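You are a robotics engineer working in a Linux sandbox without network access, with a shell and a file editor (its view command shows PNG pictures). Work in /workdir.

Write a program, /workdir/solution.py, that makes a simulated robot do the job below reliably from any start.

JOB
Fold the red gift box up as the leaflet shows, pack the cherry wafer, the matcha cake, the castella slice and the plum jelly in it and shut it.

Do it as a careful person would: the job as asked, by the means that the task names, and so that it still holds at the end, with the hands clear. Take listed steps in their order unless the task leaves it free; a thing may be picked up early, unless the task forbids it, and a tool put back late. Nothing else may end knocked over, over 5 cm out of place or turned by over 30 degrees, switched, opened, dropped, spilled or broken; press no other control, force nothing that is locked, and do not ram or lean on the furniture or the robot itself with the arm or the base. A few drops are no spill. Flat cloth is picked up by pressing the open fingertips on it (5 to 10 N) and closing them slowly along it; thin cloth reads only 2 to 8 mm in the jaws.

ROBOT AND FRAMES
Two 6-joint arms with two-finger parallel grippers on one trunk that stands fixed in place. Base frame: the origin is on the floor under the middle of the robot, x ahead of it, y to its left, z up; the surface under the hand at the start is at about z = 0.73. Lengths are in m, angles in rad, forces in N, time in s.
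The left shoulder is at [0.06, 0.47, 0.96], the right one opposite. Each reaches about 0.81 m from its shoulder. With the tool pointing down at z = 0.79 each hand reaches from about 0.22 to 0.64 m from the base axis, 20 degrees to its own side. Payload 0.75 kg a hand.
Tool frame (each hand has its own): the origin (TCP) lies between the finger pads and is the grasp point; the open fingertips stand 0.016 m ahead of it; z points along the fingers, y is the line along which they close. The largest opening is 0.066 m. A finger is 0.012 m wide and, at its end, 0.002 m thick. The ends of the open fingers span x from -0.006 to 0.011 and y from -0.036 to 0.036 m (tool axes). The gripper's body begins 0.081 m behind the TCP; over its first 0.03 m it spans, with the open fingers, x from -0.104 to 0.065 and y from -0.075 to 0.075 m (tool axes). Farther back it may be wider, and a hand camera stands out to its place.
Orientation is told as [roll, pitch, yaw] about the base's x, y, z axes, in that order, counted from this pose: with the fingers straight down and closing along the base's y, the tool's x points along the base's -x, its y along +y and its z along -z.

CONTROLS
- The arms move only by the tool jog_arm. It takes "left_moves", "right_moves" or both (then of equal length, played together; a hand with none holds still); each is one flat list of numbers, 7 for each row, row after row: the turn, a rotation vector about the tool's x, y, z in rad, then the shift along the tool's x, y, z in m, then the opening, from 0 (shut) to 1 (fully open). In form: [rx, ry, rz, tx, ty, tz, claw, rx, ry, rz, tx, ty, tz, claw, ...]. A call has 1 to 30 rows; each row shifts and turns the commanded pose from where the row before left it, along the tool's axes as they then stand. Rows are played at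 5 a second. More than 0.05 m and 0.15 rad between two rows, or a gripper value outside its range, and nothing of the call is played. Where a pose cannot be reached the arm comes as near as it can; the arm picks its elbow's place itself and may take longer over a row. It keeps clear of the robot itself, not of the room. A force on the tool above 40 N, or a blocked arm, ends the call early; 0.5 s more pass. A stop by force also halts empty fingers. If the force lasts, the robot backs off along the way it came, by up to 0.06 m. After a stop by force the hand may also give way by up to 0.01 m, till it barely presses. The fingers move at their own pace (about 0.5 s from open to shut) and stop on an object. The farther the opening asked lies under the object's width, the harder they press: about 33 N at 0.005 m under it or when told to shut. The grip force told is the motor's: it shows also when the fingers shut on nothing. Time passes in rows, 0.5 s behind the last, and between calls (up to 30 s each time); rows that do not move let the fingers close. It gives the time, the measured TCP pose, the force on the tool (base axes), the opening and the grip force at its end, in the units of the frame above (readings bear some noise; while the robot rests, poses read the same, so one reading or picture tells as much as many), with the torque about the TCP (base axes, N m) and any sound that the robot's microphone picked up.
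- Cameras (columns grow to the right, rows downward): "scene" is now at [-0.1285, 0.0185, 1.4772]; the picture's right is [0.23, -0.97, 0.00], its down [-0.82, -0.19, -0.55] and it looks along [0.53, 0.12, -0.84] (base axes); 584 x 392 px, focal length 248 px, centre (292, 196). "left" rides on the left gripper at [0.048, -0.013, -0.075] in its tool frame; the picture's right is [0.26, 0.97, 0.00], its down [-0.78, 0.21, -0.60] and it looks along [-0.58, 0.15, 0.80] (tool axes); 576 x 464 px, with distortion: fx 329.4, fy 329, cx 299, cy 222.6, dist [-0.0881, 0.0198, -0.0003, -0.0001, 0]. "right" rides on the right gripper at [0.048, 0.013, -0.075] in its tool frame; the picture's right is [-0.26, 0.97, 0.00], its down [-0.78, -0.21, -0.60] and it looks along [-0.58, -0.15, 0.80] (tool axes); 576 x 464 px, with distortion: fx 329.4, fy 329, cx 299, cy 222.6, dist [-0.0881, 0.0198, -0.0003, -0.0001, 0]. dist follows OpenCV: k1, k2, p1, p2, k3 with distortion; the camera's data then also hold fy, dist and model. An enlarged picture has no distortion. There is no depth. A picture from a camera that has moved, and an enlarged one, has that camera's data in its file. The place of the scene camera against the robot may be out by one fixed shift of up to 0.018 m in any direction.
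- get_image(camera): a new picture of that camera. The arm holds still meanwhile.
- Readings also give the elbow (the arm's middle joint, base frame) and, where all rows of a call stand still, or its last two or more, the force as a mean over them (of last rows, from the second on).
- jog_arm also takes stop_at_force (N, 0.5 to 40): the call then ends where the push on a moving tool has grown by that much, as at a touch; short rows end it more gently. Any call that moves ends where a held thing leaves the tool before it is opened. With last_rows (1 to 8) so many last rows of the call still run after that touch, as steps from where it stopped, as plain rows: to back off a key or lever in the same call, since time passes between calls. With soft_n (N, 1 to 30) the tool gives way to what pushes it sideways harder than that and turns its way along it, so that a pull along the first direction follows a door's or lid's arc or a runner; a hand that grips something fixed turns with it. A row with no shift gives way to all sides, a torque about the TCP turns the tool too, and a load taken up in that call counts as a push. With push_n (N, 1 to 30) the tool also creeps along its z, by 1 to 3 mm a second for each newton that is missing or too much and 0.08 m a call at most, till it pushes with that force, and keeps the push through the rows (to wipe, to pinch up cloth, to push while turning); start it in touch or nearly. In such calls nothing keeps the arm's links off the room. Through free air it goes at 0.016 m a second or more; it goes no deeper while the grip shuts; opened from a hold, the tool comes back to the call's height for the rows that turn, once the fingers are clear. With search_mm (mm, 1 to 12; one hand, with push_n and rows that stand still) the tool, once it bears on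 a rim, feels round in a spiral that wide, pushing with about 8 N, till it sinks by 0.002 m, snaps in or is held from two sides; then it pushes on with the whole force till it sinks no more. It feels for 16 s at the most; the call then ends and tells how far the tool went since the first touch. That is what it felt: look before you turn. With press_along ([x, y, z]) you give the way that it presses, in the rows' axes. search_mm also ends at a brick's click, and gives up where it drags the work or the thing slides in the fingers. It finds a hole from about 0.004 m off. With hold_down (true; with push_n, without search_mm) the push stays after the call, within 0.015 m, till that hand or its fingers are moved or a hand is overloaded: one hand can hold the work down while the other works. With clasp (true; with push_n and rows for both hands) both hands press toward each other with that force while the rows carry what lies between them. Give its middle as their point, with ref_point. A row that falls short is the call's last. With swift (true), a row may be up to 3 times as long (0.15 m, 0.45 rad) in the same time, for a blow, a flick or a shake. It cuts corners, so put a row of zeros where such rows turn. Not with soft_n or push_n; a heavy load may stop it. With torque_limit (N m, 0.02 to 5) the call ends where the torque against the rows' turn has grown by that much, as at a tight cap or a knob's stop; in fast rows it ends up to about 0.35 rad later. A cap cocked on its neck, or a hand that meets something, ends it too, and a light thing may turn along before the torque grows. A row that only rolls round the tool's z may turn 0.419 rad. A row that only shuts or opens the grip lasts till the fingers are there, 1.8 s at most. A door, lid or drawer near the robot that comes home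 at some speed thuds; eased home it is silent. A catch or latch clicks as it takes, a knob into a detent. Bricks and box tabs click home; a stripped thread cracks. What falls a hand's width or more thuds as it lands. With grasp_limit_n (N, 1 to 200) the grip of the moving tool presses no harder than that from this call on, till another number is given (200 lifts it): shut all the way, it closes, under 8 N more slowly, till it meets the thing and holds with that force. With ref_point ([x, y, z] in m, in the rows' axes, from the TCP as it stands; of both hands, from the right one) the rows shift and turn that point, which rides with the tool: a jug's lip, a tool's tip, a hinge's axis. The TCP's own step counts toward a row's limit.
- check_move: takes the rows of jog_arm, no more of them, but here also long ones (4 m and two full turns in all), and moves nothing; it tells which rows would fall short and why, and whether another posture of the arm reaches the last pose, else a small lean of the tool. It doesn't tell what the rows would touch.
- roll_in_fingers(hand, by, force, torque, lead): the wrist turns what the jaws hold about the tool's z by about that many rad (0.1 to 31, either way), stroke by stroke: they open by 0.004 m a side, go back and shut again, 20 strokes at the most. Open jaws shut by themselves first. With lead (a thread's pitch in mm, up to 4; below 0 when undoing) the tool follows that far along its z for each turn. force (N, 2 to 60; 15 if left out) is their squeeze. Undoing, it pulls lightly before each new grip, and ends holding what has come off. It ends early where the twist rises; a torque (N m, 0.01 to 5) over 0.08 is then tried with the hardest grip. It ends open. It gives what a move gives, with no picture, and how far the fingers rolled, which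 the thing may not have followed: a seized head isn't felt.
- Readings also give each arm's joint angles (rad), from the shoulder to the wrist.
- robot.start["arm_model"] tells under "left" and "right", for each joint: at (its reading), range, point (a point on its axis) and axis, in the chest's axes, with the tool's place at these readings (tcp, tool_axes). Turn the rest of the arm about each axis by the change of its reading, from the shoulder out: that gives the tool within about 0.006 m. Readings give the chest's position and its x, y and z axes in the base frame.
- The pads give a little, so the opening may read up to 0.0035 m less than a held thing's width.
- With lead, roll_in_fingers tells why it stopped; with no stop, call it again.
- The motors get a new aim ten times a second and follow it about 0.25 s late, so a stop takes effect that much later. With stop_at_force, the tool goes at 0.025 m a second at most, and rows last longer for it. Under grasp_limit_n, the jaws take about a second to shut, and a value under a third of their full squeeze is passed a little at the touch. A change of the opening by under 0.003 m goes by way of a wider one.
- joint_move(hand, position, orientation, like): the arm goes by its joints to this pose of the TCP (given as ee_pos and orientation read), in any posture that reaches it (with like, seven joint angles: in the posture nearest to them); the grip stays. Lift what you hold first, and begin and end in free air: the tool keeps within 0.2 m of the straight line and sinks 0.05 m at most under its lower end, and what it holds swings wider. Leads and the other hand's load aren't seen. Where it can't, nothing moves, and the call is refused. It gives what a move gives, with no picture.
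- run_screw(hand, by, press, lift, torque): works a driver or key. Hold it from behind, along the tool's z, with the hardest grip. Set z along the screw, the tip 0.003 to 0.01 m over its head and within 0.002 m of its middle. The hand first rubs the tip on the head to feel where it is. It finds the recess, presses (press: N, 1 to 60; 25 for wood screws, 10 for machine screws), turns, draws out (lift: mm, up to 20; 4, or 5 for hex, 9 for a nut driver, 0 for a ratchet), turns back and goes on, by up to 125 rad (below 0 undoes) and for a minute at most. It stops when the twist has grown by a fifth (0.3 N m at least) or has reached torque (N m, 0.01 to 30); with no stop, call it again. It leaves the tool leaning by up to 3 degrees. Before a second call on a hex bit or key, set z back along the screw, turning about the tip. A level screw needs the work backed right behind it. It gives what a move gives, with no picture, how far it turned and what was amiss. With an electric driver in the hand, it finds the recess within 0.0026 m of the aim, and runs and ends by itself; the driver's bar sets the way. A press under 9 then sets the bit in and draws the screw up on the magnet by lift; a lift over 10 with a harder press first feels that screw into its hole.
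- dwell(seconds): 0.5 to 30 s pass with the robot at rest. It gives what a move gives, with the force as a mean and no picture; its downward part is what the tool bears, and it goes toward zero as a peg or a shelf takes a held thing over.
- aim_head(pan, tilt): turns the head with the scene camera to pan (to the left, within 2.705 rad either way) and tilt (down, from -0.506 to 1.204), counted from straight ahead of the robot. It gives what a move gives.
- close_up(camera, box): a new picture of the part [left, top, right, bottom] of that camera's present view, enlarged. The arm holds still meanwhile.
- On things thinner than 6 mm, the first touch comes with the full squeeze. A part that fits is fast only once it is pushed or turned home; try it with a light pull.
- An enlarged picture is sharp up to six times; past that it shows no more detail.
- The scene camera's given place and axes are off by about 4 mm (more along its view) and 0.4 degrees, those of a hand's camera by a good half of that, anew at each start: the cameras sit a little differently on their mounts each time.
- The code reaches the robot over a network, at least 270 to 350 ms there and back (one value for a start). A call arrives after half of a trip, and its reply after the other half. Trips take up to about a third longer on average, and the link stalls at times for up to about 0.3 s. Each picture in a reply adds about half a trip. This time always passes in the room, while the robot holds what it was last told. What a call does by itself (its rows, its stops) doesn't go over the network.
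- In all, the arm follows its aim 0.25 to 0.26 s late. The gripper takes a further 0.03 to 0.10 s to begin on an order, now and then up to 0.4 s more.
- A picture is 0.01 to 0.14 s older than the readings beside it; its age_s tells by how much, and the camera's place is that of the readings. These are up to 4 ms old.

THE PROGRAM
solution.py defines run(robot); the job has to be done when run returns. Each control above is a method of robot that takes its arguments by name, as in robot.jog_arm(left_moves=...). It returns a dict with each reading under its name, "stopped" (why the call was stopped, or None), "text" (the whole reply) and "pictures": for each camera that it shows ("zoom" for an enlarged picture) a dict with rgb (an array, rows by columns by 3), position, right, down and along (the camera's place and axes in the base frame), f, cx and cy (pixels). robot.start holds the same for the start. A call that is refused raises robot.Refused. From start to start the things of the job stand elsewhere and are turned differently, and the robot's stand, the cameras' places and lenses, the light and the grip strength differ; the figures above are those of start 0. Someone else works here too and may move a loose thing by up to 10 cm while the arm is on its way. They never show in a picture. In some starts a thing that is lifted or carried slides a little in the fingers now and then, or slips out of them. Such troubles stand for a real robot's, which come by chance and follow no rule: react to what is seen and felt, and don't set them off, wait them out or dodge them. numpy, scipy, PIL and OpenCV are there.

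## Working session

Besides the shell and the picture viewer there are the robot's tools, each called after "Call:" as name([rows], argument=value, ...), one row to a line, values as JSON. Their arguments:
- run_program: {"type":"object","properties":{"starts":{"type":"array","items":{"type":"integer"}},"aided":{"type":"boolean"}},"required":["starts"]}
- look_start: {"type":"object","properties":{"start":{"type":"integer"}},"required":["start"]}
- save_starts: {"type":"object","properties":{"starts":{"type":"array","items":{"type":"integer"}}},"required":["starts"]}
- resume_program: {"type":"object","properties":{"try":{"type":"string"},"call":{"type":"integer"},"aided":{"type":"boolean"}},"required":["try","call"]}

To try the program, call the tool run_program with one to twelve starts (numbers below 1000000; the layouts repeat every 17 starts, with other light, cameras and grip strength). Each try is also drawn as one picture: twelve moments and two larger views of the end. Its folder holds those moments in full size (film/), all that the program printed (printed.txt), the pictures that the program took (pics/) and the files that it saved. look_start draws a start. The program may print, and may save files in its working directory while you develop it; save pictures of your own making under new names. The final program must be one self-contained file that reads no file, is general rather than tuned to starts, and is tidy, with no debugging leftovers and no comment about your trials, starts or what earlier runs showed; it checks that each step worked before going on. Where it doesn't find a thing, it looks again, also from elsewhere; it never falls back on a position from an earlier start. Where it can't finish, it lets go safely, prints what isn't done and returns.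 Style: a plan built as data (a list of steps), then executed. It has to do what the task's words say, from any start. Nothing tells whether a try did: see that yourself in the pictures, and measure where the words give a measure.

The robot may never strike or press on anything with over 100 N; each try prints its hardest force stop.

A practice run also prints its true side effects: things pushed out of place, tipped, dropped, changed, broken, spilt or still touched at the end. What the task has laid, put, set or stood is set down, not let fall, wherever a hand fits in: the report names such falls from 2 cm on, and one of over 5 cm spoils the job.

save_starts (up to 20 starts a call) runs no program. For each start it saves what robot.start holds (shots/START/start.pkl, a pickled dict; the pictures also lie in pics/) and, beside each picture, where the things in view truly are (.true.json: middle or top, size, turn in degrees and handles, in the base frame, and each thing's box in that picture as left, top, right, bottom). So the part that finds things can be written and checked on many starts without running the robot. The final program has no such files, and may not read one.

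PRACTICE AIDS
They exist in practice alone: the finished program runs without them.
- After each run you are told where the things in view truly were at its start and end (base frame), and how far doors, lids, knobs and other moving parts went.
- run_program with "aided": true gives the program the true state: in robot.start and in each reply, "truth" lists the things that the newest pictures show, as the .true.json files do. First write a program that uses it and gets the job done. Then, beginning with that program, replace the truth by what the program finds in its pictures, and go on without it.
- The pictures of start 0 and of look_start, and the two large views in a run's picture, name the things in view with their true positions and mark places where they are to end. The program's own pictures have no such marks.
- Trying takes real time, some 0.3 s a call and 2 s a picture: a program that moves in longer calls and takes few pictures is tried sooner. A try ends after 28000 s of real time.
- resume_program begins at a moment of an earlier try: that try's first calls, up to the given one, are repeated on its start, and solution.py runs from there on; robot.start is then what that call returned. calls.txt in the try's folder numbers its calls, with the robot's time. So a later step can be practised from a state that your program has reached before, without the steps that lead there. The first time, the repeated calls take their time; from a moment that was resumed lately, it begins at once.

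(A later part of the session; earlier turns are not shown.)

```bash
cd /workdir; cat src/a_geometry.py src/b_arm.py
```

```text
import re
from collections import namedtuple
from itertools import product

import cv2
import numpy as np
from scipy.ndimage import map_coordinates
from scipy.spatial.distance import cdist
from scipy.spatial.transform import Rotation

MM = 0.001
TABLE = 0.730                       # height of the table top
CARD = 3 * MM                       # thickness of the card
UP = np.array([0.0, 0.0, 1.0])
HANDS = ("left", "right")
OTHER = dict(zip(HANDS, HANDS[::-1]))
SIDE = {"left": 1, "right": -1}


class Trouble(Exception):
    """A step could not be done."""


# ---------------------------------------------------------------- geometry

def vec(*a):
    return np.array(a, float)


def unit(v):
    v = np.asarray(v, float)
    return v / np.linalg.norm(v)


def turn(v):
    """Rotation matrix of a rotation vector."""
    return cv2.Rodrigues(np.asarray(v, float))[0]


def turns(axis, angles):
    """Rotation matrices about one axis by many angles."""
    k, angles = np.cross(np.eye(3), axis), np.asarray(angles)[..., None, None]
    return np.eye(3) + np.sin(angles) * k + (1 - np.cos(angles)) * (k @ k)


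def turn_of(m):
    """Rotation vector of a rotation matrix."""
    return Rotation.from_matrix(m).as_rotvec()


def axes(z, y):
    """Tool axes with the fingers along z, closing as nearly along y as can be."""
    z = unit(z)
    y = unit(np.asarray(y, float) - z * (z @ np.asarray(y, float)))
    return np.stack([np.cross(y, z), y, z], 1)


def sind(a):
    return np.sin(np.radians(a))


def cosd(a):
    return np.cos(np.radians(a))


def wrap(a, period=2 * np.pi):
    return (a + period / 2) % period - period / 2


def excess(value, easy, hard):
    """A cost that is 0 up to the easy value and 1 at the hard one."""
    return np.maximum((value - easy) / (hard - easy), 0) ** 2


def solve(residual, x, step, rounds=4):
    """Gauss-Newton least squares; gives the solution and its information matrix."""
    x = np.array(x, float)
    step = np.broadcast_to(step, x.shape)
    for _ in range(rounds):
        r = residual(x)
        jac = np.stack([(residual(x + d) - r) / s for d, s in zip(np.diag(step), step)], 1)
        x = x - np.linalg.lstsq(jac, r, rcond=None)[0]
    return x, jac.T @ jac


DOWNWARD = axes(-UP, (0, 1, 0))
from a_geometry import *  # DEV
# -------------------------------------------------------------------- arms

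JOINTS = [0, 1, 3, 4, 5, 6]                             # the model's third joint is fixed
STIFFNESS = vec(43, 265, 227, 10, 37, 10)               # N m / rad of the joint servos
FRICTION = vec(5.0, 1.7, 3.5, 3.0, 1.7, 3.0) * 1e-3     # rad of lag without load
LOAD_FRICTION = 1.9e-3                                  # further rad of lag for each N m
SAG = 3.25e-3                                           # rad for each N m of weight
TIP = vec(0.003, 0, 0.016)                              # middle of the fingers' ends, tool axes
WRIST = vec(0, 0, 0.2)                                  # from the wrist to the TCP, tool axes
REACH = 0.58                                            # of the wrist from the shoulder, with the elbow still bent
JAW = 0.066                                             # widest opening
ROW = 0.2                                               # seconds


class Way:
    """A waypoint: where the tool's point `at` is to be, the tool's axes, its opening and the force to bear there."""

    def __init__(self, p, rot, gap=0.0, force=(0, 0, 0), speed=0.15, at=TIP):
        self.p, self.rot, self.gap, self.at = np.array(p, float), rot, gap, at
        self.force, self.speed = np.array(force, float), speed

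    def but(self, shift=0.0, **changes):
        fields = dict(p=self.p + shift, rot=self.rot, gap=self.gap, force=self.force, speed=self.speed, at=self.at)
        return Way(**{**fields, **changes})

    def backed(self):
        """The waypoint a little up and back from this one, by which the hand comes and goes."""
        return self.but(0.035 * unit(UP - self.rot[:, 2]), force=np.zeros(3), speed=0.15)

    def turned(self, pivot, spin):
        return self.but(p=pivot + turn(spin) @ (self.p - pivot), rot=turn(spin) @ self.rot)

    def towards(self, other, s):
        return Way(self.p + s * (other.p - self.p),
                   turn(s * turn_of(other.rot @ self.rot.T)) @ self.rot,
                   self.gap + s * (other.gap - self.gap),
                   self.force + s * (other.force - self.force), other.speed,
                   self.at + s * (other.at - self.at))

    def rows_to(self, other):
        here = self.p + self.rot @ (other.at - self.at)
        need = max(np.linalg.norm(other.p - here) / (other.speed * ROW),
                   np.linalg.norm(turn_of(other.rot @ self.rot.T)) / 0.11,
                   np.linalg.norm(other.force - self.force) / 3.0,
                   abs(other.gap - self.gap) / 0.02)
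        return max(1, int(np.ceil(need - 1e-6)))


def in_rows(last, paths):
    """The waypoints of each row that leads the hands, in step, from their last waypoints along their paths."""
    fine = {name: [] for name in paths}
    for k in range(max(map(len, paths.values()))):
        goal = {name: path[min(k, len(path) - 1)] for name, path in paths.items()}
        n = max(last[name].rows_to(goal[name]) for name in paths)
        for name in paths:
            fine[name] += [last[name].towards(goal[name], (i + 1) / n) for i in range(n)]
        last = goal
    return fine


def poses(path):
    """TCP places and tool axes along a path, closely enough spaced to follow the wrist."""
    ways = list(path[:1])
    for a, b in zip(path, path[1:]):
        n = int(np.linalg.norm(turn_of(b.rot @ a.rot.T)) / 0.25) + 1
        ways += [a.towards(b, (k + 1) / n) for k in range(n)]
    return np.array([w.p - w.rot @ w.at for w in ways]), np.array([w.rot for w in ways])


class Arm:
    """One arm: its chain, its calibration, and commands that make up for friction and sag."""

    def __init__(self, start, name):
        model, chest = start["arm_model"][name], np.array(start["chest position"])
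        self.name, self.side = name, SIDE[name]
        self.zero = np.array(model["at"])[JOINTS]
        self.limits = np.array(model["range"])[JOINTS]
        self.points = np.array(model["point"])[JOINTS] + chest
        self.hinges = np.array([unit(a) for a in np.array(model["axis"])[JOINTS]])
        self.tcp = np.array(model["tcp"]) + chest
        self.tool = Rotation.from_matrix(np.array(model["tool_axes"]).T).as_matrix()
        self.shoulder = self.points[1]
        self.straight = self.chain(np.zeros(6))
        self.error = np.zeros(17)       # joint zeros, base shift, camera shift, camera turn, base tilt
        self.read(start)
        self.mount = None               # the hand camera's told pose in tool axes
        self.settle(*self.chain(self.q)[:2], self.width)

    def chain(self, q):
        """TCP, tool axes, Jacobian and joint places at these joint angles."""
        rot, shift, places, hinges = np.eye(3), np.zeros(3), [], []
        for hinge, point, angle in zip(self.hinges, self.points, q - self.zero):
            places.append(rot @ point + shift)
            hinges.append(rot @ hinge)
            step = turn(hinge * angle)
            shift = shift + rot @ (point - step @ point)
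            rot = rot @ step
        tcp, places, hinges = rot @ self.tcp + shift, np.array(places), np.array(hinges)
        return tcp, rot @ self.tool, np.vstack([np.cross(hinges, tcp - places).T, hinges.T]), places

    def invert(self, tcp, rot, q):
        """Joint angles near q for a pose, and by how much they miss it."""
        weight = vec(1, 1, 1, 0.2, 0.2, 0.2)
        for _ in range(60):
            p, r, jac, _ = self.chain(q)
            miss = weight * np.r_[tcp - p, turn_of(rot @ r.T)]
            if np.abs(miss).max() < 2e-5:
                break
            jac = jac * weight[:, None]
            step = jac.T @ np.linalg.solve(jac @ jac.T + 1e-5 * np.eye(6), miss)
            q = np.clip(q + step * min(1.0, 0.3 / np.abs(step).max()), *self.limits.T)
        return q, np.linalg.norm(miss)

    def postures(self, tcp, rot):
        """Joint angles along paths of tool poses (the last axis before the vectors runs along a path).

        Gives them for the wrist bent either way, with how ill each path suits the arm (over 1 is doubtful)."""
        _, tool, jac, at = self.straight
        upper, fore, hinges = at[2] - at[1], at[4] - at[2], jac[3:].T
        ahead = np.cross(hinges[1], UP)
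        wrist = tcp - rot @ WRIST - self.shoulder - self.error[6:9]
        a, b, far = np.linalg.norm(upper), np.linalg.norm(fore), np.linalg.norm(wrist, axis=-1)
        span, rise = np.clip(far, 0.05, a + b - 1e-4), np.arcsin(wrist[..., 2] / far)
        pitch = np.arctan2(upper[2], upper @ ahead) - rise - np.arccos((a * a + span ** 2 - b * b) / (2 * a * span))
        droop = np.arctan2(fore[2], fore @ ahead) - rise + np.arccos((b * b + span ** 2 - a * a) / (2 * b * span))
        swing = np.arctan2(np.cross(ahead, wrist) @ hinges[0], wrist @ ahead)
        basis = np.stack([hinges[3], hinges[4], np.cross(hinges[3], hinges[4])], 1)
        m = basis.T @ turns(hinges[1], -droop) @ turns(hinges[0], -swing) @ rot @ tool.T @ basis
        q = np.stack([swing, pitch, droop - pitch, np.arctan2(m[..., 1, 0], -m[..., 2, 0]),
                      np.arccos(np.clip(m[..., 0, 0], -1, 1)),
                      np.arctan2(m[..., 0, 1], m[..., 0, 2]) * np.sign(hinges[3] @ hinges[5])], -1)
        crossed = np.abs(wrap(np.diff(q[..., 3], prepend=q[..., :1, 3]))) > np.pi / 2     # the wrist passes straight
        flipped = (np.cumsum(crossed, -1) % 2 == 1)[..., None]
        other = q * (1, 1, 1, 1, -1, 1) + (0, 0, 0, np.pi, 0, np.pi)
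        q = np.unwrap(np.stack([np.where(flipped, other, q), np.where(flipped, q, other)]), axis=-2)
        middle = (q.max(-2, keepdims=True) + q.min(-2, keepdims=True)) / 2
        q = q + wrap(middle) - middle - self.error[:6]
        room = np.minimum(q - self.limits[:, 0], self.limits[:, 1] - q).min(-1)
        strain = (excess(far, REACH - 0.03, REACH) + excess(np.abs(q[..., 4]), 0.6, 0.25) + excess(room, 0.35, 0.12)
                  + 0.2 * excess(np.abs(q[..., 3]), 1.2, 2.4))
        return q, strain.max(-1)

    def posture(self, path):
        """The best joint angles to begin a path with."""
        q, strain = self.postures(*poses(path))
        starts = q[strain.argsort(), 0]
        for start in starts[:2 * (strain.min() > 1)]:
            try:
                self.track(in_rows({self.name: path[0]}, {self.name: path})[self.name], start)
                return start
            except Trouble:
                continue
        return starts[0]

    def elbow(self, q):
        _, _, jac, at = self.straight
        return self.shoulder + turns(jac[3:, 0], q[..., 0]) @ turns(jac[3:, 1], q[..., 1]) @ (at[2] - at[1])

    def weight_torque(self, q):
        tcp, rot, jac, at = self.chain(q)
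        masses = vec(0, 0.8, 0.35, 0.4, 0.12, 0.45)
        centres = np.array([at[0], (at[1] + at[2]) / 2, 0.4 * at[2] + 0.6 * at[3], (at[3] + at[4]) / 2,
                            (at[4] + at[5]) / 2, tcp - rot @ vec(0.005, 0, 0.1)])
        return np.array([jac[3:, j] @ np.cross(masses[j:] @ (centres[j:] - at[j]), -9.81 * UP)
                         for j in range(6)])

    def read(self, reply):
        rot = Rotation.from_euler("xyz", reply[self.name + "_orientation"]).as_matrix() @ DOWNWARD
        self.q = self.invert(np.array(reply[self.name + "_ee_pos"]), rot,
                             np.array(reply[self.name + "_joint angles"])[JOINTS])[0]
        self.width = reply[self.name + "_width"]
        self.felt = np.array(reply[self.name + "_ft_force"])

    def read_camera(self, place, rot):
        """Joint angles from the camera pose told with a picture, which is newer than the last reading."""
        if self.mount is None:
            tcp, tool = self.chain(self.q)[:2]
            self.mount = (tool.T @ (place - tcp), tool.T @ rot)
        tool = rot @ self.mount[1].T
        self.q = self.invert(place - tool @ self.mount[0], tool, self.q)[0]

    def settle(self, tcp, rot, gap):
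        """Take this commanded pose as the one that the next rows start from."""
        self.command, self.aim, self.sense = (tcp, rot), self.q, np.zeros(6)
        self.way, self.adrift, self.doubtful = Way(*self.tip(), gap), False, False

    def true_tool(self, q, error=None):
        error = self.error if error is None else error
        tcp, rot = self.chain(q + error[:6])[:2]
        tilt = turn((*error[15:], 0))
        return self.shoulder + tilt @ (tcp - self.shoulder) + error[6:9], tilt @ rot

    def tip(self, at=TIP):
        """Where a point of the tool truly is, and the tool's true axes."""
        tcp, rot = self.true_tool(self.q)
        return tcp + rot @ at, rot

    def borne(self):
        """The force that the tool bears, judged by how far it lags behind its waypoint."""
        _, rot, jac, _ = self.chain(self.q)
        lever = jac[:3] + np.cross(jac[3:].T, rot @ self.way.at).T
        return self.way.force + np.linalg.solve(lever / STIFFNESS @ lever.T, self.way.p - self.tip(self.way.at)[0])

    def joints_for(self, way, near, rounds=25):
        """Joint angles near `near` for a waypoint, and by how much the fingertips miss it.

        With the wrist nearly straight or the arm stretched, the tool's axes give way before its tip does."""
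        weight = vec(1, 1, 1, 0.02, 0.02, 0.02)
        damping = vec(0.002, 0.002, 0.002, 0.004, 0.001, 0.001)
        low, high = self.limits[:, 0] + 0.04, self.limits[:, 1] - 0.04
        low[2] = 0.55
        q, tilt = np.array(near, float), turn((*self.error[15:], 0))
        aim, aim_rot = self.shoulder + tilt.T @ (way.p - self.error[6:9] - self.shoulder), tilt.T @ way.rot
        for _ in range(rounds + 2):
            tcp, rot, jac, _ = self.chain(q + self.error[:6])
            miss = np.r_[aim - tcp - rot @ way.at, turn_of(aim_rot @ rot.T)]
            jac[:3] += np.cross(jac[3:].T, rot @ way.at).T
            jac = jac * weight[:, None]
            for _ in range(2):
                step = np.linalg.solve(jac.T @ jac + np.diag(damping ** 2), jac.T @ (weight * miss))
                jac = jac * ~((q <= low) & (step < 0) | (q >= high) & (step > 0))
            q = np.clip(q + step * min(1.0, 0.3 / (np.abs(step).max() + 1e-9)), low, high)
            if np.abs(step).max() < 2e-4:
                break
        return q, np.linalg.norm(miss[:3]), np.linalg.norm(miss[3:])

    def track(self, ways, q):
        """Joint angles along closely spaced waypoints, from q on."""
        steps = []
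        for way in ways:
            q, miss, askew = self.joints_for(way, q, 3)
            if miss > 4 * MM or askew > 0.3:
                raise Trouble("the %s hand cannot reach %s" % (self.name, np.round(way.p, 3)))
            steps.append((way, q))
        return steps

    def sweep(self, path):
        """Waypoints and joint angles that take the fingertips straight to a path's start, the wrist turning evenly."""
        goal = path[0]
        end, miss, _ = self.joints_for(goal, self.posture(path))
        if miss > 4 * MM:
            raise Trouble("the %s hand cannot reach %s" % (self.name, np.round(goal.p, 3)))
        here, change = self.way.but(p=self.way.p + self.way.rot @ (goal.at - self.way.at), at=goal.at), end - self.aim
        count = int(max(np.linalg.norm(goal.p - here.p) / 0.038, np.linalg.norm(change[3:]) / 0.115,
                        np.linalg.norm(turn_of(goal.rot @ here.rot.T)) / 0.1)) + 2
        steps = []
        for s in np.linspace(0, 1, count + 1)[1:]:
            way, q = here.towards(goal, s), self.aim + s * change
            for _ in range(6):
                tcp, rot = self.true_tool(q)
                jac = self.chain(q)[2][:3, :3]
                q[:3] += np.linalg.solve(jac.T @ jac + 1e-3 * np.eye(3), jac.T @ (way.p - tcp - rot @ way.at))
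                q[2] = max(q[2], 0.55)
            steps.append((way.but(rot=rot), q))
        return steps + [(goal, end)]

    def lead(self, q, sense):
        """By how much the joints' aims must lead them against gravity, and against friction in the sense they go."""
        weight = self.weight_torque(q)
        return sense * (FRICTION + LOAD_FRICTION * np.abs(weight)) - SAG * weight

    def stopped(self, q):
        """A stop has made the pose that the arm then had its command: that at q, or if unknown one that it sank from."""
        if q is None:
            q = self.q + self.lead(self.q, np.sign(self.weight_torque(self.q))) * 0.6
        self.command, self.doubtful = self.chain(q)[:2], True

    def row(self, way, q):
        """The jog row that brings the arm to these joint angles while it bears the waypoint's force."""
        self.sense = np.clip(self.sense + (q - self.aim) / 1e-3, -1, 1)
        self.aim, self.way = q, way
        _, rot, jac, _ = self.chain(q)
        push = jac.T @ np.r_[way.force, np.cross(rot @ way.at, way.force)]
        tcp, rot = self.chain(np.clip(q + self.lead(q, self.sense) + push / STIFFNESS, *self.limits.T))[:2]
        last_tcp, last_rot = self.command
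        spin, shift = turn_of(last_rot.T @ rot), last_rot.T @ (tcp - last_tcp)
        spin *= min(1.0, 0.148 / (np.linalg.norm(spin) + 1e-9))
        shift *= min(1.0, 0.049 / (np.linalg.norm(shift) + 1e-9))
        self.command = (last_tcp + last_rot @ shift, last_rot @ turn(spin))
        return [float(a) for a in (*spin, *shift, np.clip(way.gap / JAW, 0, 1))]


class Hands:
    """Both arms, moved along waypoints."""

    def __init__(self, robot):
        self.robot = robot
        self.arms = {name: Arm(robot.start, name) for name in HANDS}
        self.heard = ""

    def __getitem__(self, name):
        return self.arms[name]

    def take(self, reply):
        for arm in self.arms.values():
            arm.read(reply)
        self.heard += " ".join(line for line in reply["text"].splitlines() if line.startswith("heard"))
        self.reply = reply
        return reply

    def move(self, paths, **options):
        """Follow a list of waypoints with each hand named; equally long lists run in step."""
        paths = {name: [path] if isinstance(path, Way) else list(path) for name, path in paths.items()}
        fine = in_rows({name: self[name].way for name in paths}, paths)
        return self.play({name: self[name].track(ways, self[name].aim) for name, ways in fine.items()}, **options)

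    def play(self, steps, carrying=False, **options):
        """Send equally long lists of waypoints and joint angles to the robot.

        Card that slides off the fingers ends a call too; unless something is being carried, the move goes on."""
        done, count = 0, len(next(iter(steps.values())))
        while done < count:
            idle = {name: arm.q for name, arm in self.arms.items() if name not in steps}
            rows = {name + "_moves": [a for step in steps[name][done:done + 30] for a in self[name].row(*step)]
                    for name in steps}
            reply, options = self.take(self.robot.jog_arm(**rows, **options)), {}
            fault = reply["stopped"] or next((key for key in reply if "out of reach" in key), None)
            if not fault:
                done += 30
                continue
            print('FAULT', reply[fault] if fault in reply else fault)  # DEV
            for name in HANDS if reply["stopped"] else steps:
                self[name].stopped(idle.get(name))
            row = re.search(r"row (\d+)", fault)
            if carrying or not row or "left the tool" not in fault:
                for name in steps:
                    arm = self[name]
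                    arm.way, arm.aim, arm.adrift = Way(*arm.tip(), arm.width), arm.q, not reply["stopped"]
                raise Trouble("a move ended early (%s)" % fault)
            done = min(done + int(row.group(1)), count) - 1
            steps = {name: steps[name][done:] + steps[name][-1:] if name in steps
                     else [(arm.way, arm.aim)] * (count - done + 1) for name, arm in self.arms.items()}
            done, count = 0, count - done + 1

    def swing(self, name, path):
        """Go through free air to the start of a path, in the posture that suits the path."""
        return self.play({name: self[name].sweep(path)})

    def jump(self, name, way):
        """Go by the joints to a waypoint in free air; the robot's command is known afterwards."""
        arm = self[name]
        q = arm.joints_for(way, arm.posture([way]))[0]
        tcp, rot = arm.chain(q)[:2]
        self.take(self.robot.joint_move(
            hand=name, position=tcp.tolist(), like=np.insert(q, 2, 0.0).tolist(),
            orientation=Rotation.from_matrix(rot @ DOWNWARD).as_euler("xyz").tolist()))
        arm.settle(tcp, rot, arm.way.gap)
```

```bash
cd /workdir; cat src/h_plan.py src/i_work.py src/f_box.py
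```

```text
from g_ways import *  # DEV
# --------------------------------------------------- choosing how and where

# The gripper as balls: middles in tool axes and radii (mm).
BALLS = np.array([(-2, 0, -10, 14), (-5, 0, -35, 24), (-5, 0, -65, 30), (0, -55, -96, 23), (0, 0, -96, 30),
                  (0, 55, -96, 23), (55, 0, -72, 24), (-76, 0, -115, 33), (0, 0, -140, 40), (0, 0, -200, 35)]) * MM
FOREARM = 0.045
SLAB = (0.178, 0.845)       # the robot's own top plate ends at this x and lies under this z
# Places that the box may be slid to: x, y and yaw.
PLACES = np.array(list(product(np.arange(0.34, 0.49, 0.02), np.arange(-0.16, 0.11, 0.02),
                               np.radians(np.arange(-35, 21, 5)))))


def balls(tcp, rot):
    """Middles of the balls that make up the gripper."""
    return tcp[..., None, :] + BALLS[:, :3] @ np.swapaxes(rot, -1, -2)


def body(arm, tcp, rot):
    """Middles and radii of the balls that make up a gripper and its forearm along a path."""
    hand = balls(tcp, rot)
    wrist, elbow = hand[:, -1:], arm.elbow(arm.postures(tcp, rot)[0][0])[:, None]
    middles = np.concatenate([hand, wrist + vec(0.15, 0.3, 0.5, 0.75)[:, None] * (elbow - wrist)], 1)
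    return middles.reshape(-1, 3), np.tile(np.r_[BALLS[:, 3], [FOREARM] * 4], len(tcp))


def crowding(first, second):
    """How near two bodies come (over 1 is doubtful)."""
    return excess((cdist(first[0], second[0]) - first[1][:, None] - second[1]).min(), 0.035, 0.015)


class Move:
    """A hand's part in a step: build(box, *option) gives its path for each of some options."""

    def __init__(self, hand, build, *choices):
        self.hand, self.build, self.options = hand, build, list(product(*choices))
        self.option = self.options[0]

    def path(self, box):
        return self.build(box, *self.option)

    def trials(self, box):
        """The tool poses of each option, with those of coming and going."""
        paths = (self.build(box, *option) for option in self.options)
        return [poses([path[0].backed(), *path, path[-1].backed()]) for path in paths]


class Planner(Bench):
    """Picks, for the moves of a step, their options and the box's place so that the arms work at ease."""

    def strain(self, name, tcp, rot):
        """How ill paths of tool poses suit an arm, the robot's own body and the table (over 1 is doubtful)."""
        middles = balls(tcp, rot)
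        slab = (np.maximum(middles[..., 0] - SLAB[0], middles[..., 2] - SLAB[1]) - BALLS[:, 3]).min((-1, -2))
        table = (middles[..., 2] - TABLE - BALLS[:, 3])[..., 3:].min((-1, -2))
        things = self.room.gap(middles, BALLS[:, 3]).min((-1, -2))
        return (self.hands[name].postures(tcp, rot)[1].min(0) + excess(slab, 0.015, 0.002)
                + excess(table, 0.015, 0.004) + excess(things, 0.012, 0.002))

    def shifted(self, places):
        """Rotations and shifts that take the box from where it lies to each of some places."""
        side = self.box.side
        spins = turns(UP, side * (places[:, 2] - self.box.place[2]))
        return spins, places * (1, side, 0) + TABLE * UP - spins @ self.box.origin

    def cramp(self, places):
        """How ill the box fits on the table at each of some places (over 1 is doubtful)."""
        spins, shifts = self.shifted(places)
        points = self.box.rim() @ np.swapaxes(spins, 1, 2) + shifts[:, None]
        lid = spins @ self.box.point(0, 200) + shifts
        return (excess(self.room.gap(points).min(1), 0.02, 0.008) + excess(points[..., 0].min(1), 0.2, 0.19)
                + excess(np.minimum(places[:, 0], lid[:, 0] + 0.02) - self.room.front, 0.08, 0.06))

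    def weigh(self, moves, places, extra):
        """The least cost of some moves, with the place of the box and the options that give it."""
        spins, shifts = self.shifted(places)
        paths = [[(tcp @ np.swapaxes(spins, 1, 2) + shifts[:, None], spins[:, None] @ rot)
                  for tcp, rot in move.trials(self.box)] for move in moves]
        picks = np.array(list(product(*(range(len(own)) for own in paths))))
        total = extra + sum(np.array([self.strain(move.hand, *path) for path in own])[pick]
                            for move, own, pick in zip(moves, paths, picks.T))
        best = (np.inf, None, None)
        for pick, place in zip(*np.unravel_index(np.argsort(total, None)[:1500], total.shape)):
            cost = total[pick, place]
            if cost >= best[0]:
                break
            if len(moves) > 1:
                cost += crowding(*(body(self.hands[move.hand], own[k][0][place], own[k][1][place])
                                   for move, own, k in zip(moves[:2], paths, picks[pick])))
            if cost < best[0]:
                best = (cost, places[place], [move.options[k] for move, k in zip(moves, picks[pick])])
        return best

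    def choose(self, moves):
        """Give some moves their best options for the box where it lies; gives their cost."""
        cost, _, options = self.weigh(moves, self.box.place[None], 0.0)
        for move, option in zip(moves, options):
            move.option = option
        return cost

    def best_place(self, teams):
        """A place for the box that suits one of some teams of moves better than the present one, if there is any."""
        here = min(map(self.choose, teams))
        fit = self.cramp(PLACES)
        places, fit = PLACES[fit < 1.5], fit[fit < 1.5]
        if here < 0.7 or not len(places):
            return None
        away = places - self.box.place
        fit += np.linalg.norm(away * (2, 2, 0.4), axis=1)
        fit += np.maximum(self.cramp(places - away / 2) - self.cramp(self.box.place[None]) - 1, 0)
        cost, place, _ = min((self.weigh(team, places, fit) for team in teams), key=lambda best: best[0])
        print('  place', round(here, 1), '->', round(cost, 1), np.round(place * (1, 1, 57.3), 3))  # DEV
        return place if cost < here - 0.5 else None
from h_plan import *  # DEV
# ---------------------------------------------------------------- handling

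CLEAR = 0.86                # fingertips this high pass over the box and the trays
LEANS = (-30, -15, 0, 15, 30)
BOTH = (1, -1)
DRAG = 9.0                  # N with which the fingertips press on the blank to slide it


class Handler(Planner):
    """Finding, holding, pinching and sliding the box."""

    box = room = None
    misfit = 0.0            # how well the box's drawing suited the last picture of it
    locked = ()             # creases that the front wall holds fast

    def locate(self, scanned=()):
        """Find the box and what stands round it anew; the scanned creases may be at any angle."""
        self.rest(*HANDS)
        box, fits = self.box, []
        loose = [name for name in PANELS if name not in ("floor", *self.locked)]
        for _ in range(3):
            scene = self.picture("scene")
            if fits:
                box = Sight(scene).search(self.box, 40)
                scanned = [name for name in loose if name in scanned or abs(box.angles[name]) > 10]
            chain = [name for name in ("back wall", "lid") if name in scanned]
            reach = [box.bent(dict(zip(chain, angles))).rim() for angles in product((0, 90), repeat=len(chain))]
            sight = Sight(self.close_up(np.vstack([box.rim(), *reach]), 14))
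            guesses = [sight.search(box, 12)] + ([sight.scan(box, chain)] if chain else [])
            box = min((sight.fit(guess, loose, scanned) for guess in guesses), key=sight.cost)
            fits.append((sight.misfit(box), box))
            self.saw(sight, box, loose, scanned)  # DEV
            if fits[-1][0] < 0.015:
                break
        misfit, box = min(fits, key=lambda fit: fit[0])
        if misfit > 0.08:
            raise Trouble("the box is not to be seen")
        self.box, self.room = box, Room(scene, [box.outline(name) for name in PANELS])
        self.misfit = misfit

    def approach(self, name, path):
        """Swing a hand to above the start of a path; the first hand to come checks that the box is still there."""
        first, check = path[0], all(map(self.rests, HANDS))
        self.leave(name)
        self.hands.swing(name, [first.but(p=vec(*first.p[:2], max(first.p[2], CLEAR - 0.03)), force=np.zeros(3)),
                                *path])
        if check and Sight(self.close_up(self.box.rim())).misfit(self.box) > self.misfit + 0.03:
            raise Trouble("the box has been moved")

    def leave(self, name):
        """Take a hand up and out of the work."""
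        way = self.hands[name].way
        if way.p[2] < CLEAR - 0.035:
            free = way.but(force=np.zeros(3), speed=0.1)
            back = way.backed()
            self.hands.move({name: [free, back, back.but(p=vec(*back.p[:2], CLEAR - 0.03), speed=0.2)]})

    def rests(self, name):
        return np.linalg.norm(self.hands[name].way.p - self.rest_way(name).p) < 0.04

    def rest(self, *names):
        for name in names:
            if not self.rests(name):
                self.leave(name)
                self.hands.swing(name, [self.rest_way(name)])
            if self.hands[name].doubtful:
                self.hands.jump(name, self.rest_way(name))

    def retreat(self):
        """Let go and take both hands out of the work, whatever has happened."""
        for action, name in product((self.let_go, self.rest), HANDS):
            try:
                if self.hands[name].adrift:
                    self.hands.jump(name, self.hands[name].way.but(0.05 * UP))
                if not self.rests(name):
                    action(name)
            except (Trouble, self.robot.Refused):
                if action == self.rest:
                    self.hands.jump(name, self.rest_way(name))

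    def holder(self, name, us, vs):
        """The move that holds the card down at one of some points."""
        headings = (-60, -30, 0) if name == self.box.lid_hand else (0, 30, 60)
        return Move(name, pressing, us, vs, (8, 22, 36), headings)

    def press(self, move, force):
        way = move.path(self.box)[0]
        self.approach(move.hand, [way])
        self.hands.move({move.hand: [way.but(0.01 * UP, speed=0.2), way, way.but(force=-force * UP)]})

    def holds(self, name, thickness=CARD):
        """Whether the jaws lie flat on card of this thickness; if they sit askew they take a new grip."""
        arm = self.hands[name]
        for _ in range(2):
            if arm.width < thickness + 0.7 * MM:
                break
            shut = arm.way.but(p=arm.way.p + arm.way.rot @ (TIP - arm.way.at), at=TIP)
            self.hands.move({name: [shut.but(gap=thickness + 0.014)] * 3 + [shut] * 2})
        return thickness - 2 * MM < arm.width < thickness + 0.7 * MM

    def seize(self, move, thickness=CARD):
        """Pinch the panel at the start of a move's path."""
        path = move.path(self.box)
        grip = path[0]
        wide = grip.but(gap=0.04)
        before = wide.backed()
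        self.approach(move.hand, [before, *path])
        self.hands.move({move.hand: [before, wide, grip, grip]})
        if not self.holds(move.hand, thickness):
            raise Trouble("the %s hand did not get hold of the card" % move.hand)

    def let_go(self, name):
        way = self.hands[name].way
        self.hands.move({name: [way.but(gap=max(way.gap, 0.035))] * 2}, grasp_limit_n=200)
        self.leave(name)

    def slide(self, place):
        """Slide the box to a place by one of its standing sides."""
        def build(box, wall, spot, along, lean, hand):
            return [Crease(box.at(box.place + s * (place - box.place)), wall, hand, spot, along, lean)
                    .holding(box.angles[wall]) for s in np.linspace(0, 1, 6)]

        walls = [wall for wall in ("near side", "far side") if self.box.angles[wall] > 35]
        moves = [Move(name, build, walls, (-40, 0, 40), BOTH, LEANS, [name]) for name in HANDS]
        move = min(moves, key=lambda move: self.choose([move]))
        print('  slide', move.option, round(self.choose([move]), 1))  # DEV
        self.seize(move)
        path = move.path(self.box)
        self.hands.move({move.hand: path + path[-1:]})
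        self.box = self.box.at(place)
        self.let_go(move.hand)

    def drag(self, place):
        """Slide the flat blank to a place with both hands pressing on it."""
        start = self.box.place

        def build(box, u, v, lean, heading):
            return [pressing(box.at(start + s * (place - start)), u, v, lean, heading)[0].but(speed=0.06)
                    for s in np.linspace(0, 1, 5)]

        moves = [self.holder(self.box.front_hand, (-50, 0, 50), (-150, -100)),
                 self.holder(self.box.lid_hand, (-50, 0, 50), (150, 220))]
        for move in moves:
            move.build = build
        print('  drag', self.choose(moves), [m.option for m in moves])  # DEV
        for move in moves:
            self.press(move, DRAG)
        paths = {move.hand: move.path(self.box) for move in moves}
        self.hands.move({name: [way.but(force=DRAG * (0.35 * unit(path[-1].p - path[0].p + 1e-9) - UP)) for way in path]
                         + [path[-1].but(force=-DRAG * UP)] for name, path in paths.items()})
        self.box = self.box.at(place)

    def stage(self, *teams):
        """Bring the box to where one of some teams of moves has it easy; gives that team, with its options chosen."""
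        for _ in range(3):
            place = self.best_place(teams)
            if place is None:
                break
            (self.slide if self.box.angles["near side"] > 35 else self.drag)(place)
            self.locate()
        team = min(teams, key=self.choose)
        print('  staged', round(self.choose(team), 1), [m.option for m in team])  # DEV
        return team
from e_robot import *  # DEV
# ----------------------------------------------------------------- the box

def both(half):
    """A symmetric outline from its half with positive u."""
    return half + [(-u, v) for u, v in half[::-1]]


# Each panel of the flat blank: its parent, a point of its crease, the way out from there, and its outline (mm).
PANELS = {
    "floor": (None, (0, 0), (0, 0), both([(91.6, -81.7), (91.6, 81.6)])),
    "front wall": ("floor", (0, -81.7), (0, -1), both([(92.5, -81.7), (93.4, -130)])),
    "wall top": ("front wall", (0, -130), (0, -1), both([(89.3, -130), (88.9, -136.5)])),
    "inner wall": ("wall top", (0, -136.5), (0, -1), both([(88.9, -136.5), (86.3, -183.2)])),
    "back wall": ("floor", (0, 81.6), (0, 1), both([(91.7, 81.6), (91.7, 129.4)])),
    "lid": ("back wall", (0, 129.4), (0, 1), both([(87.9, 129.4), (87.9, 282.6)])),
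    "flap": ("lid", (0, 282.6), (0, 1), both([(82.4, 282.6), (70.8, 323.3)])),
}
for _side, _s in (("near", -1), ("far", 1)):
    for _name, _parent, _point, _out, _outline in (
            ("side", "floor", (91.6, 0), (1, 0), [(91.6, -79), (139.9, -79), (139.9, 79), (91.6, 79)]),
            ("front ear", _side + " side", (91.6, -78.2), (0, -1),
             [(95.2, -78.2), (95.2, -138.6), (128.1, -138.6), (138, -118.5), (138, -78.2)]),
            ("back ear", _side + " side", (91.6, 78.2), (0, 1),
             [(95.1, 78.2), (95.1, 134.1), (127.9, 134.1), (138, 113.9), (138, 78.2)]),
            ("wing", "lid", (87, 220), (1, 0),
             [(87, 276.7), (127.3, 261.1), (127.3, 180.3), (118.7, 163.3), (108.6, 148.7), (99.6, 140.4),
              (87, 136.7)])):
        PANELS[_side + " " + _name] = (_parent, (_s * _point[0], _point[1]), (_s * _out[0], _out[1]),
                                       [(_s * u, v) for u, v in _outline])


class Box:
    """The box as it lies: the floor's place and the angle of each crease (degrees).

    The lid lies to the robot's left (side 1) or right (side -1). Places are told as if it lay to the left, and u runs
    away from the robot, so that both cases read the same."""

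    def __init__(self, side, place, angles=None):
        self.side, self.place = side, np.array(place, float)
        self.angles = dict.fromkeys(PANELS, 0.0) if angles is None else dict(angles)
        self.front_hand, self.lid_hand = HANDS[::-side]
        self.basis = turn(UP * place[2]) * vec(1, side, 1)[:, None]
        self.origin = vec(place[0], side * place[1], TABLE)
        self.frames = {"floor": (self.basis, self.origin + UP * CARD / 2)}

    def at(self, place):
        return Box(self.side, place, self.angles)

    def moved(self, shift):
        return self.at(self.place + shift * (1, self.side, 0))

    def bent(self, changes):
        return Box(self.side, self.place, {**self.angles, **changes})

    def point(self, u, v, z=0.0):
        return self.origin + self.basis @ vec(u, v, z) * MM

    def tipped(self, way, v, angle):
        """A waypoint after turning about the line across the box at v; over 0 degrees the box's front end rises."""
        return way.turned(self.point(0, v), np.cross(self.basis[:, 2], self.basis[:, 1]) * np.radians(angle))

    def frame(self, name):
        """Rotation and shift that take a panel's flat points (m, from the card's middle plane) to the base frame."""
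        if name not in self.frames:
            parent, point, out, _ = PANELS[name]
            rot, shift = self.frame(parent)
            pivot, step = vec(*point, 0) * MM, turn(vec(out[1], -out[0], 0) * np.radians(self.angles[name]))
            self.frames[name] = (rot @ step, shift + rot @ (pivot - step @ pivot))
        return self.frames[name]

    def pinch(self, name, at, heading, facing=1):
        """Shut jaws on a panel: their ends at a point of the flat blank, pointing along a heading in it."""
        rot, shift = self.frame(name)
        z, x = rot @ unit((*heading, 0)), facing * rot @ unit((heading[1], -heading[0], 0))
        return Way(rot @ vec(*at, 0) * MM + shift, np.stack([x, np.cross(z, x), z], 1), speed=0.08)

    def rim(self, count=3):
        """So many points along each edge of each panel."""
        outlines = [self.outline(name) for name in PANELS]
        return np.concatenate([o + k / count * (np.roll(o, 1, 0) - o) for o in outlines for k in range(count)])

    def outline(self, name):
        rot, shift = self.frame(name)
        return np.array(PANELS[name][3]) * MM @ rot[:, :2].T + shift
```

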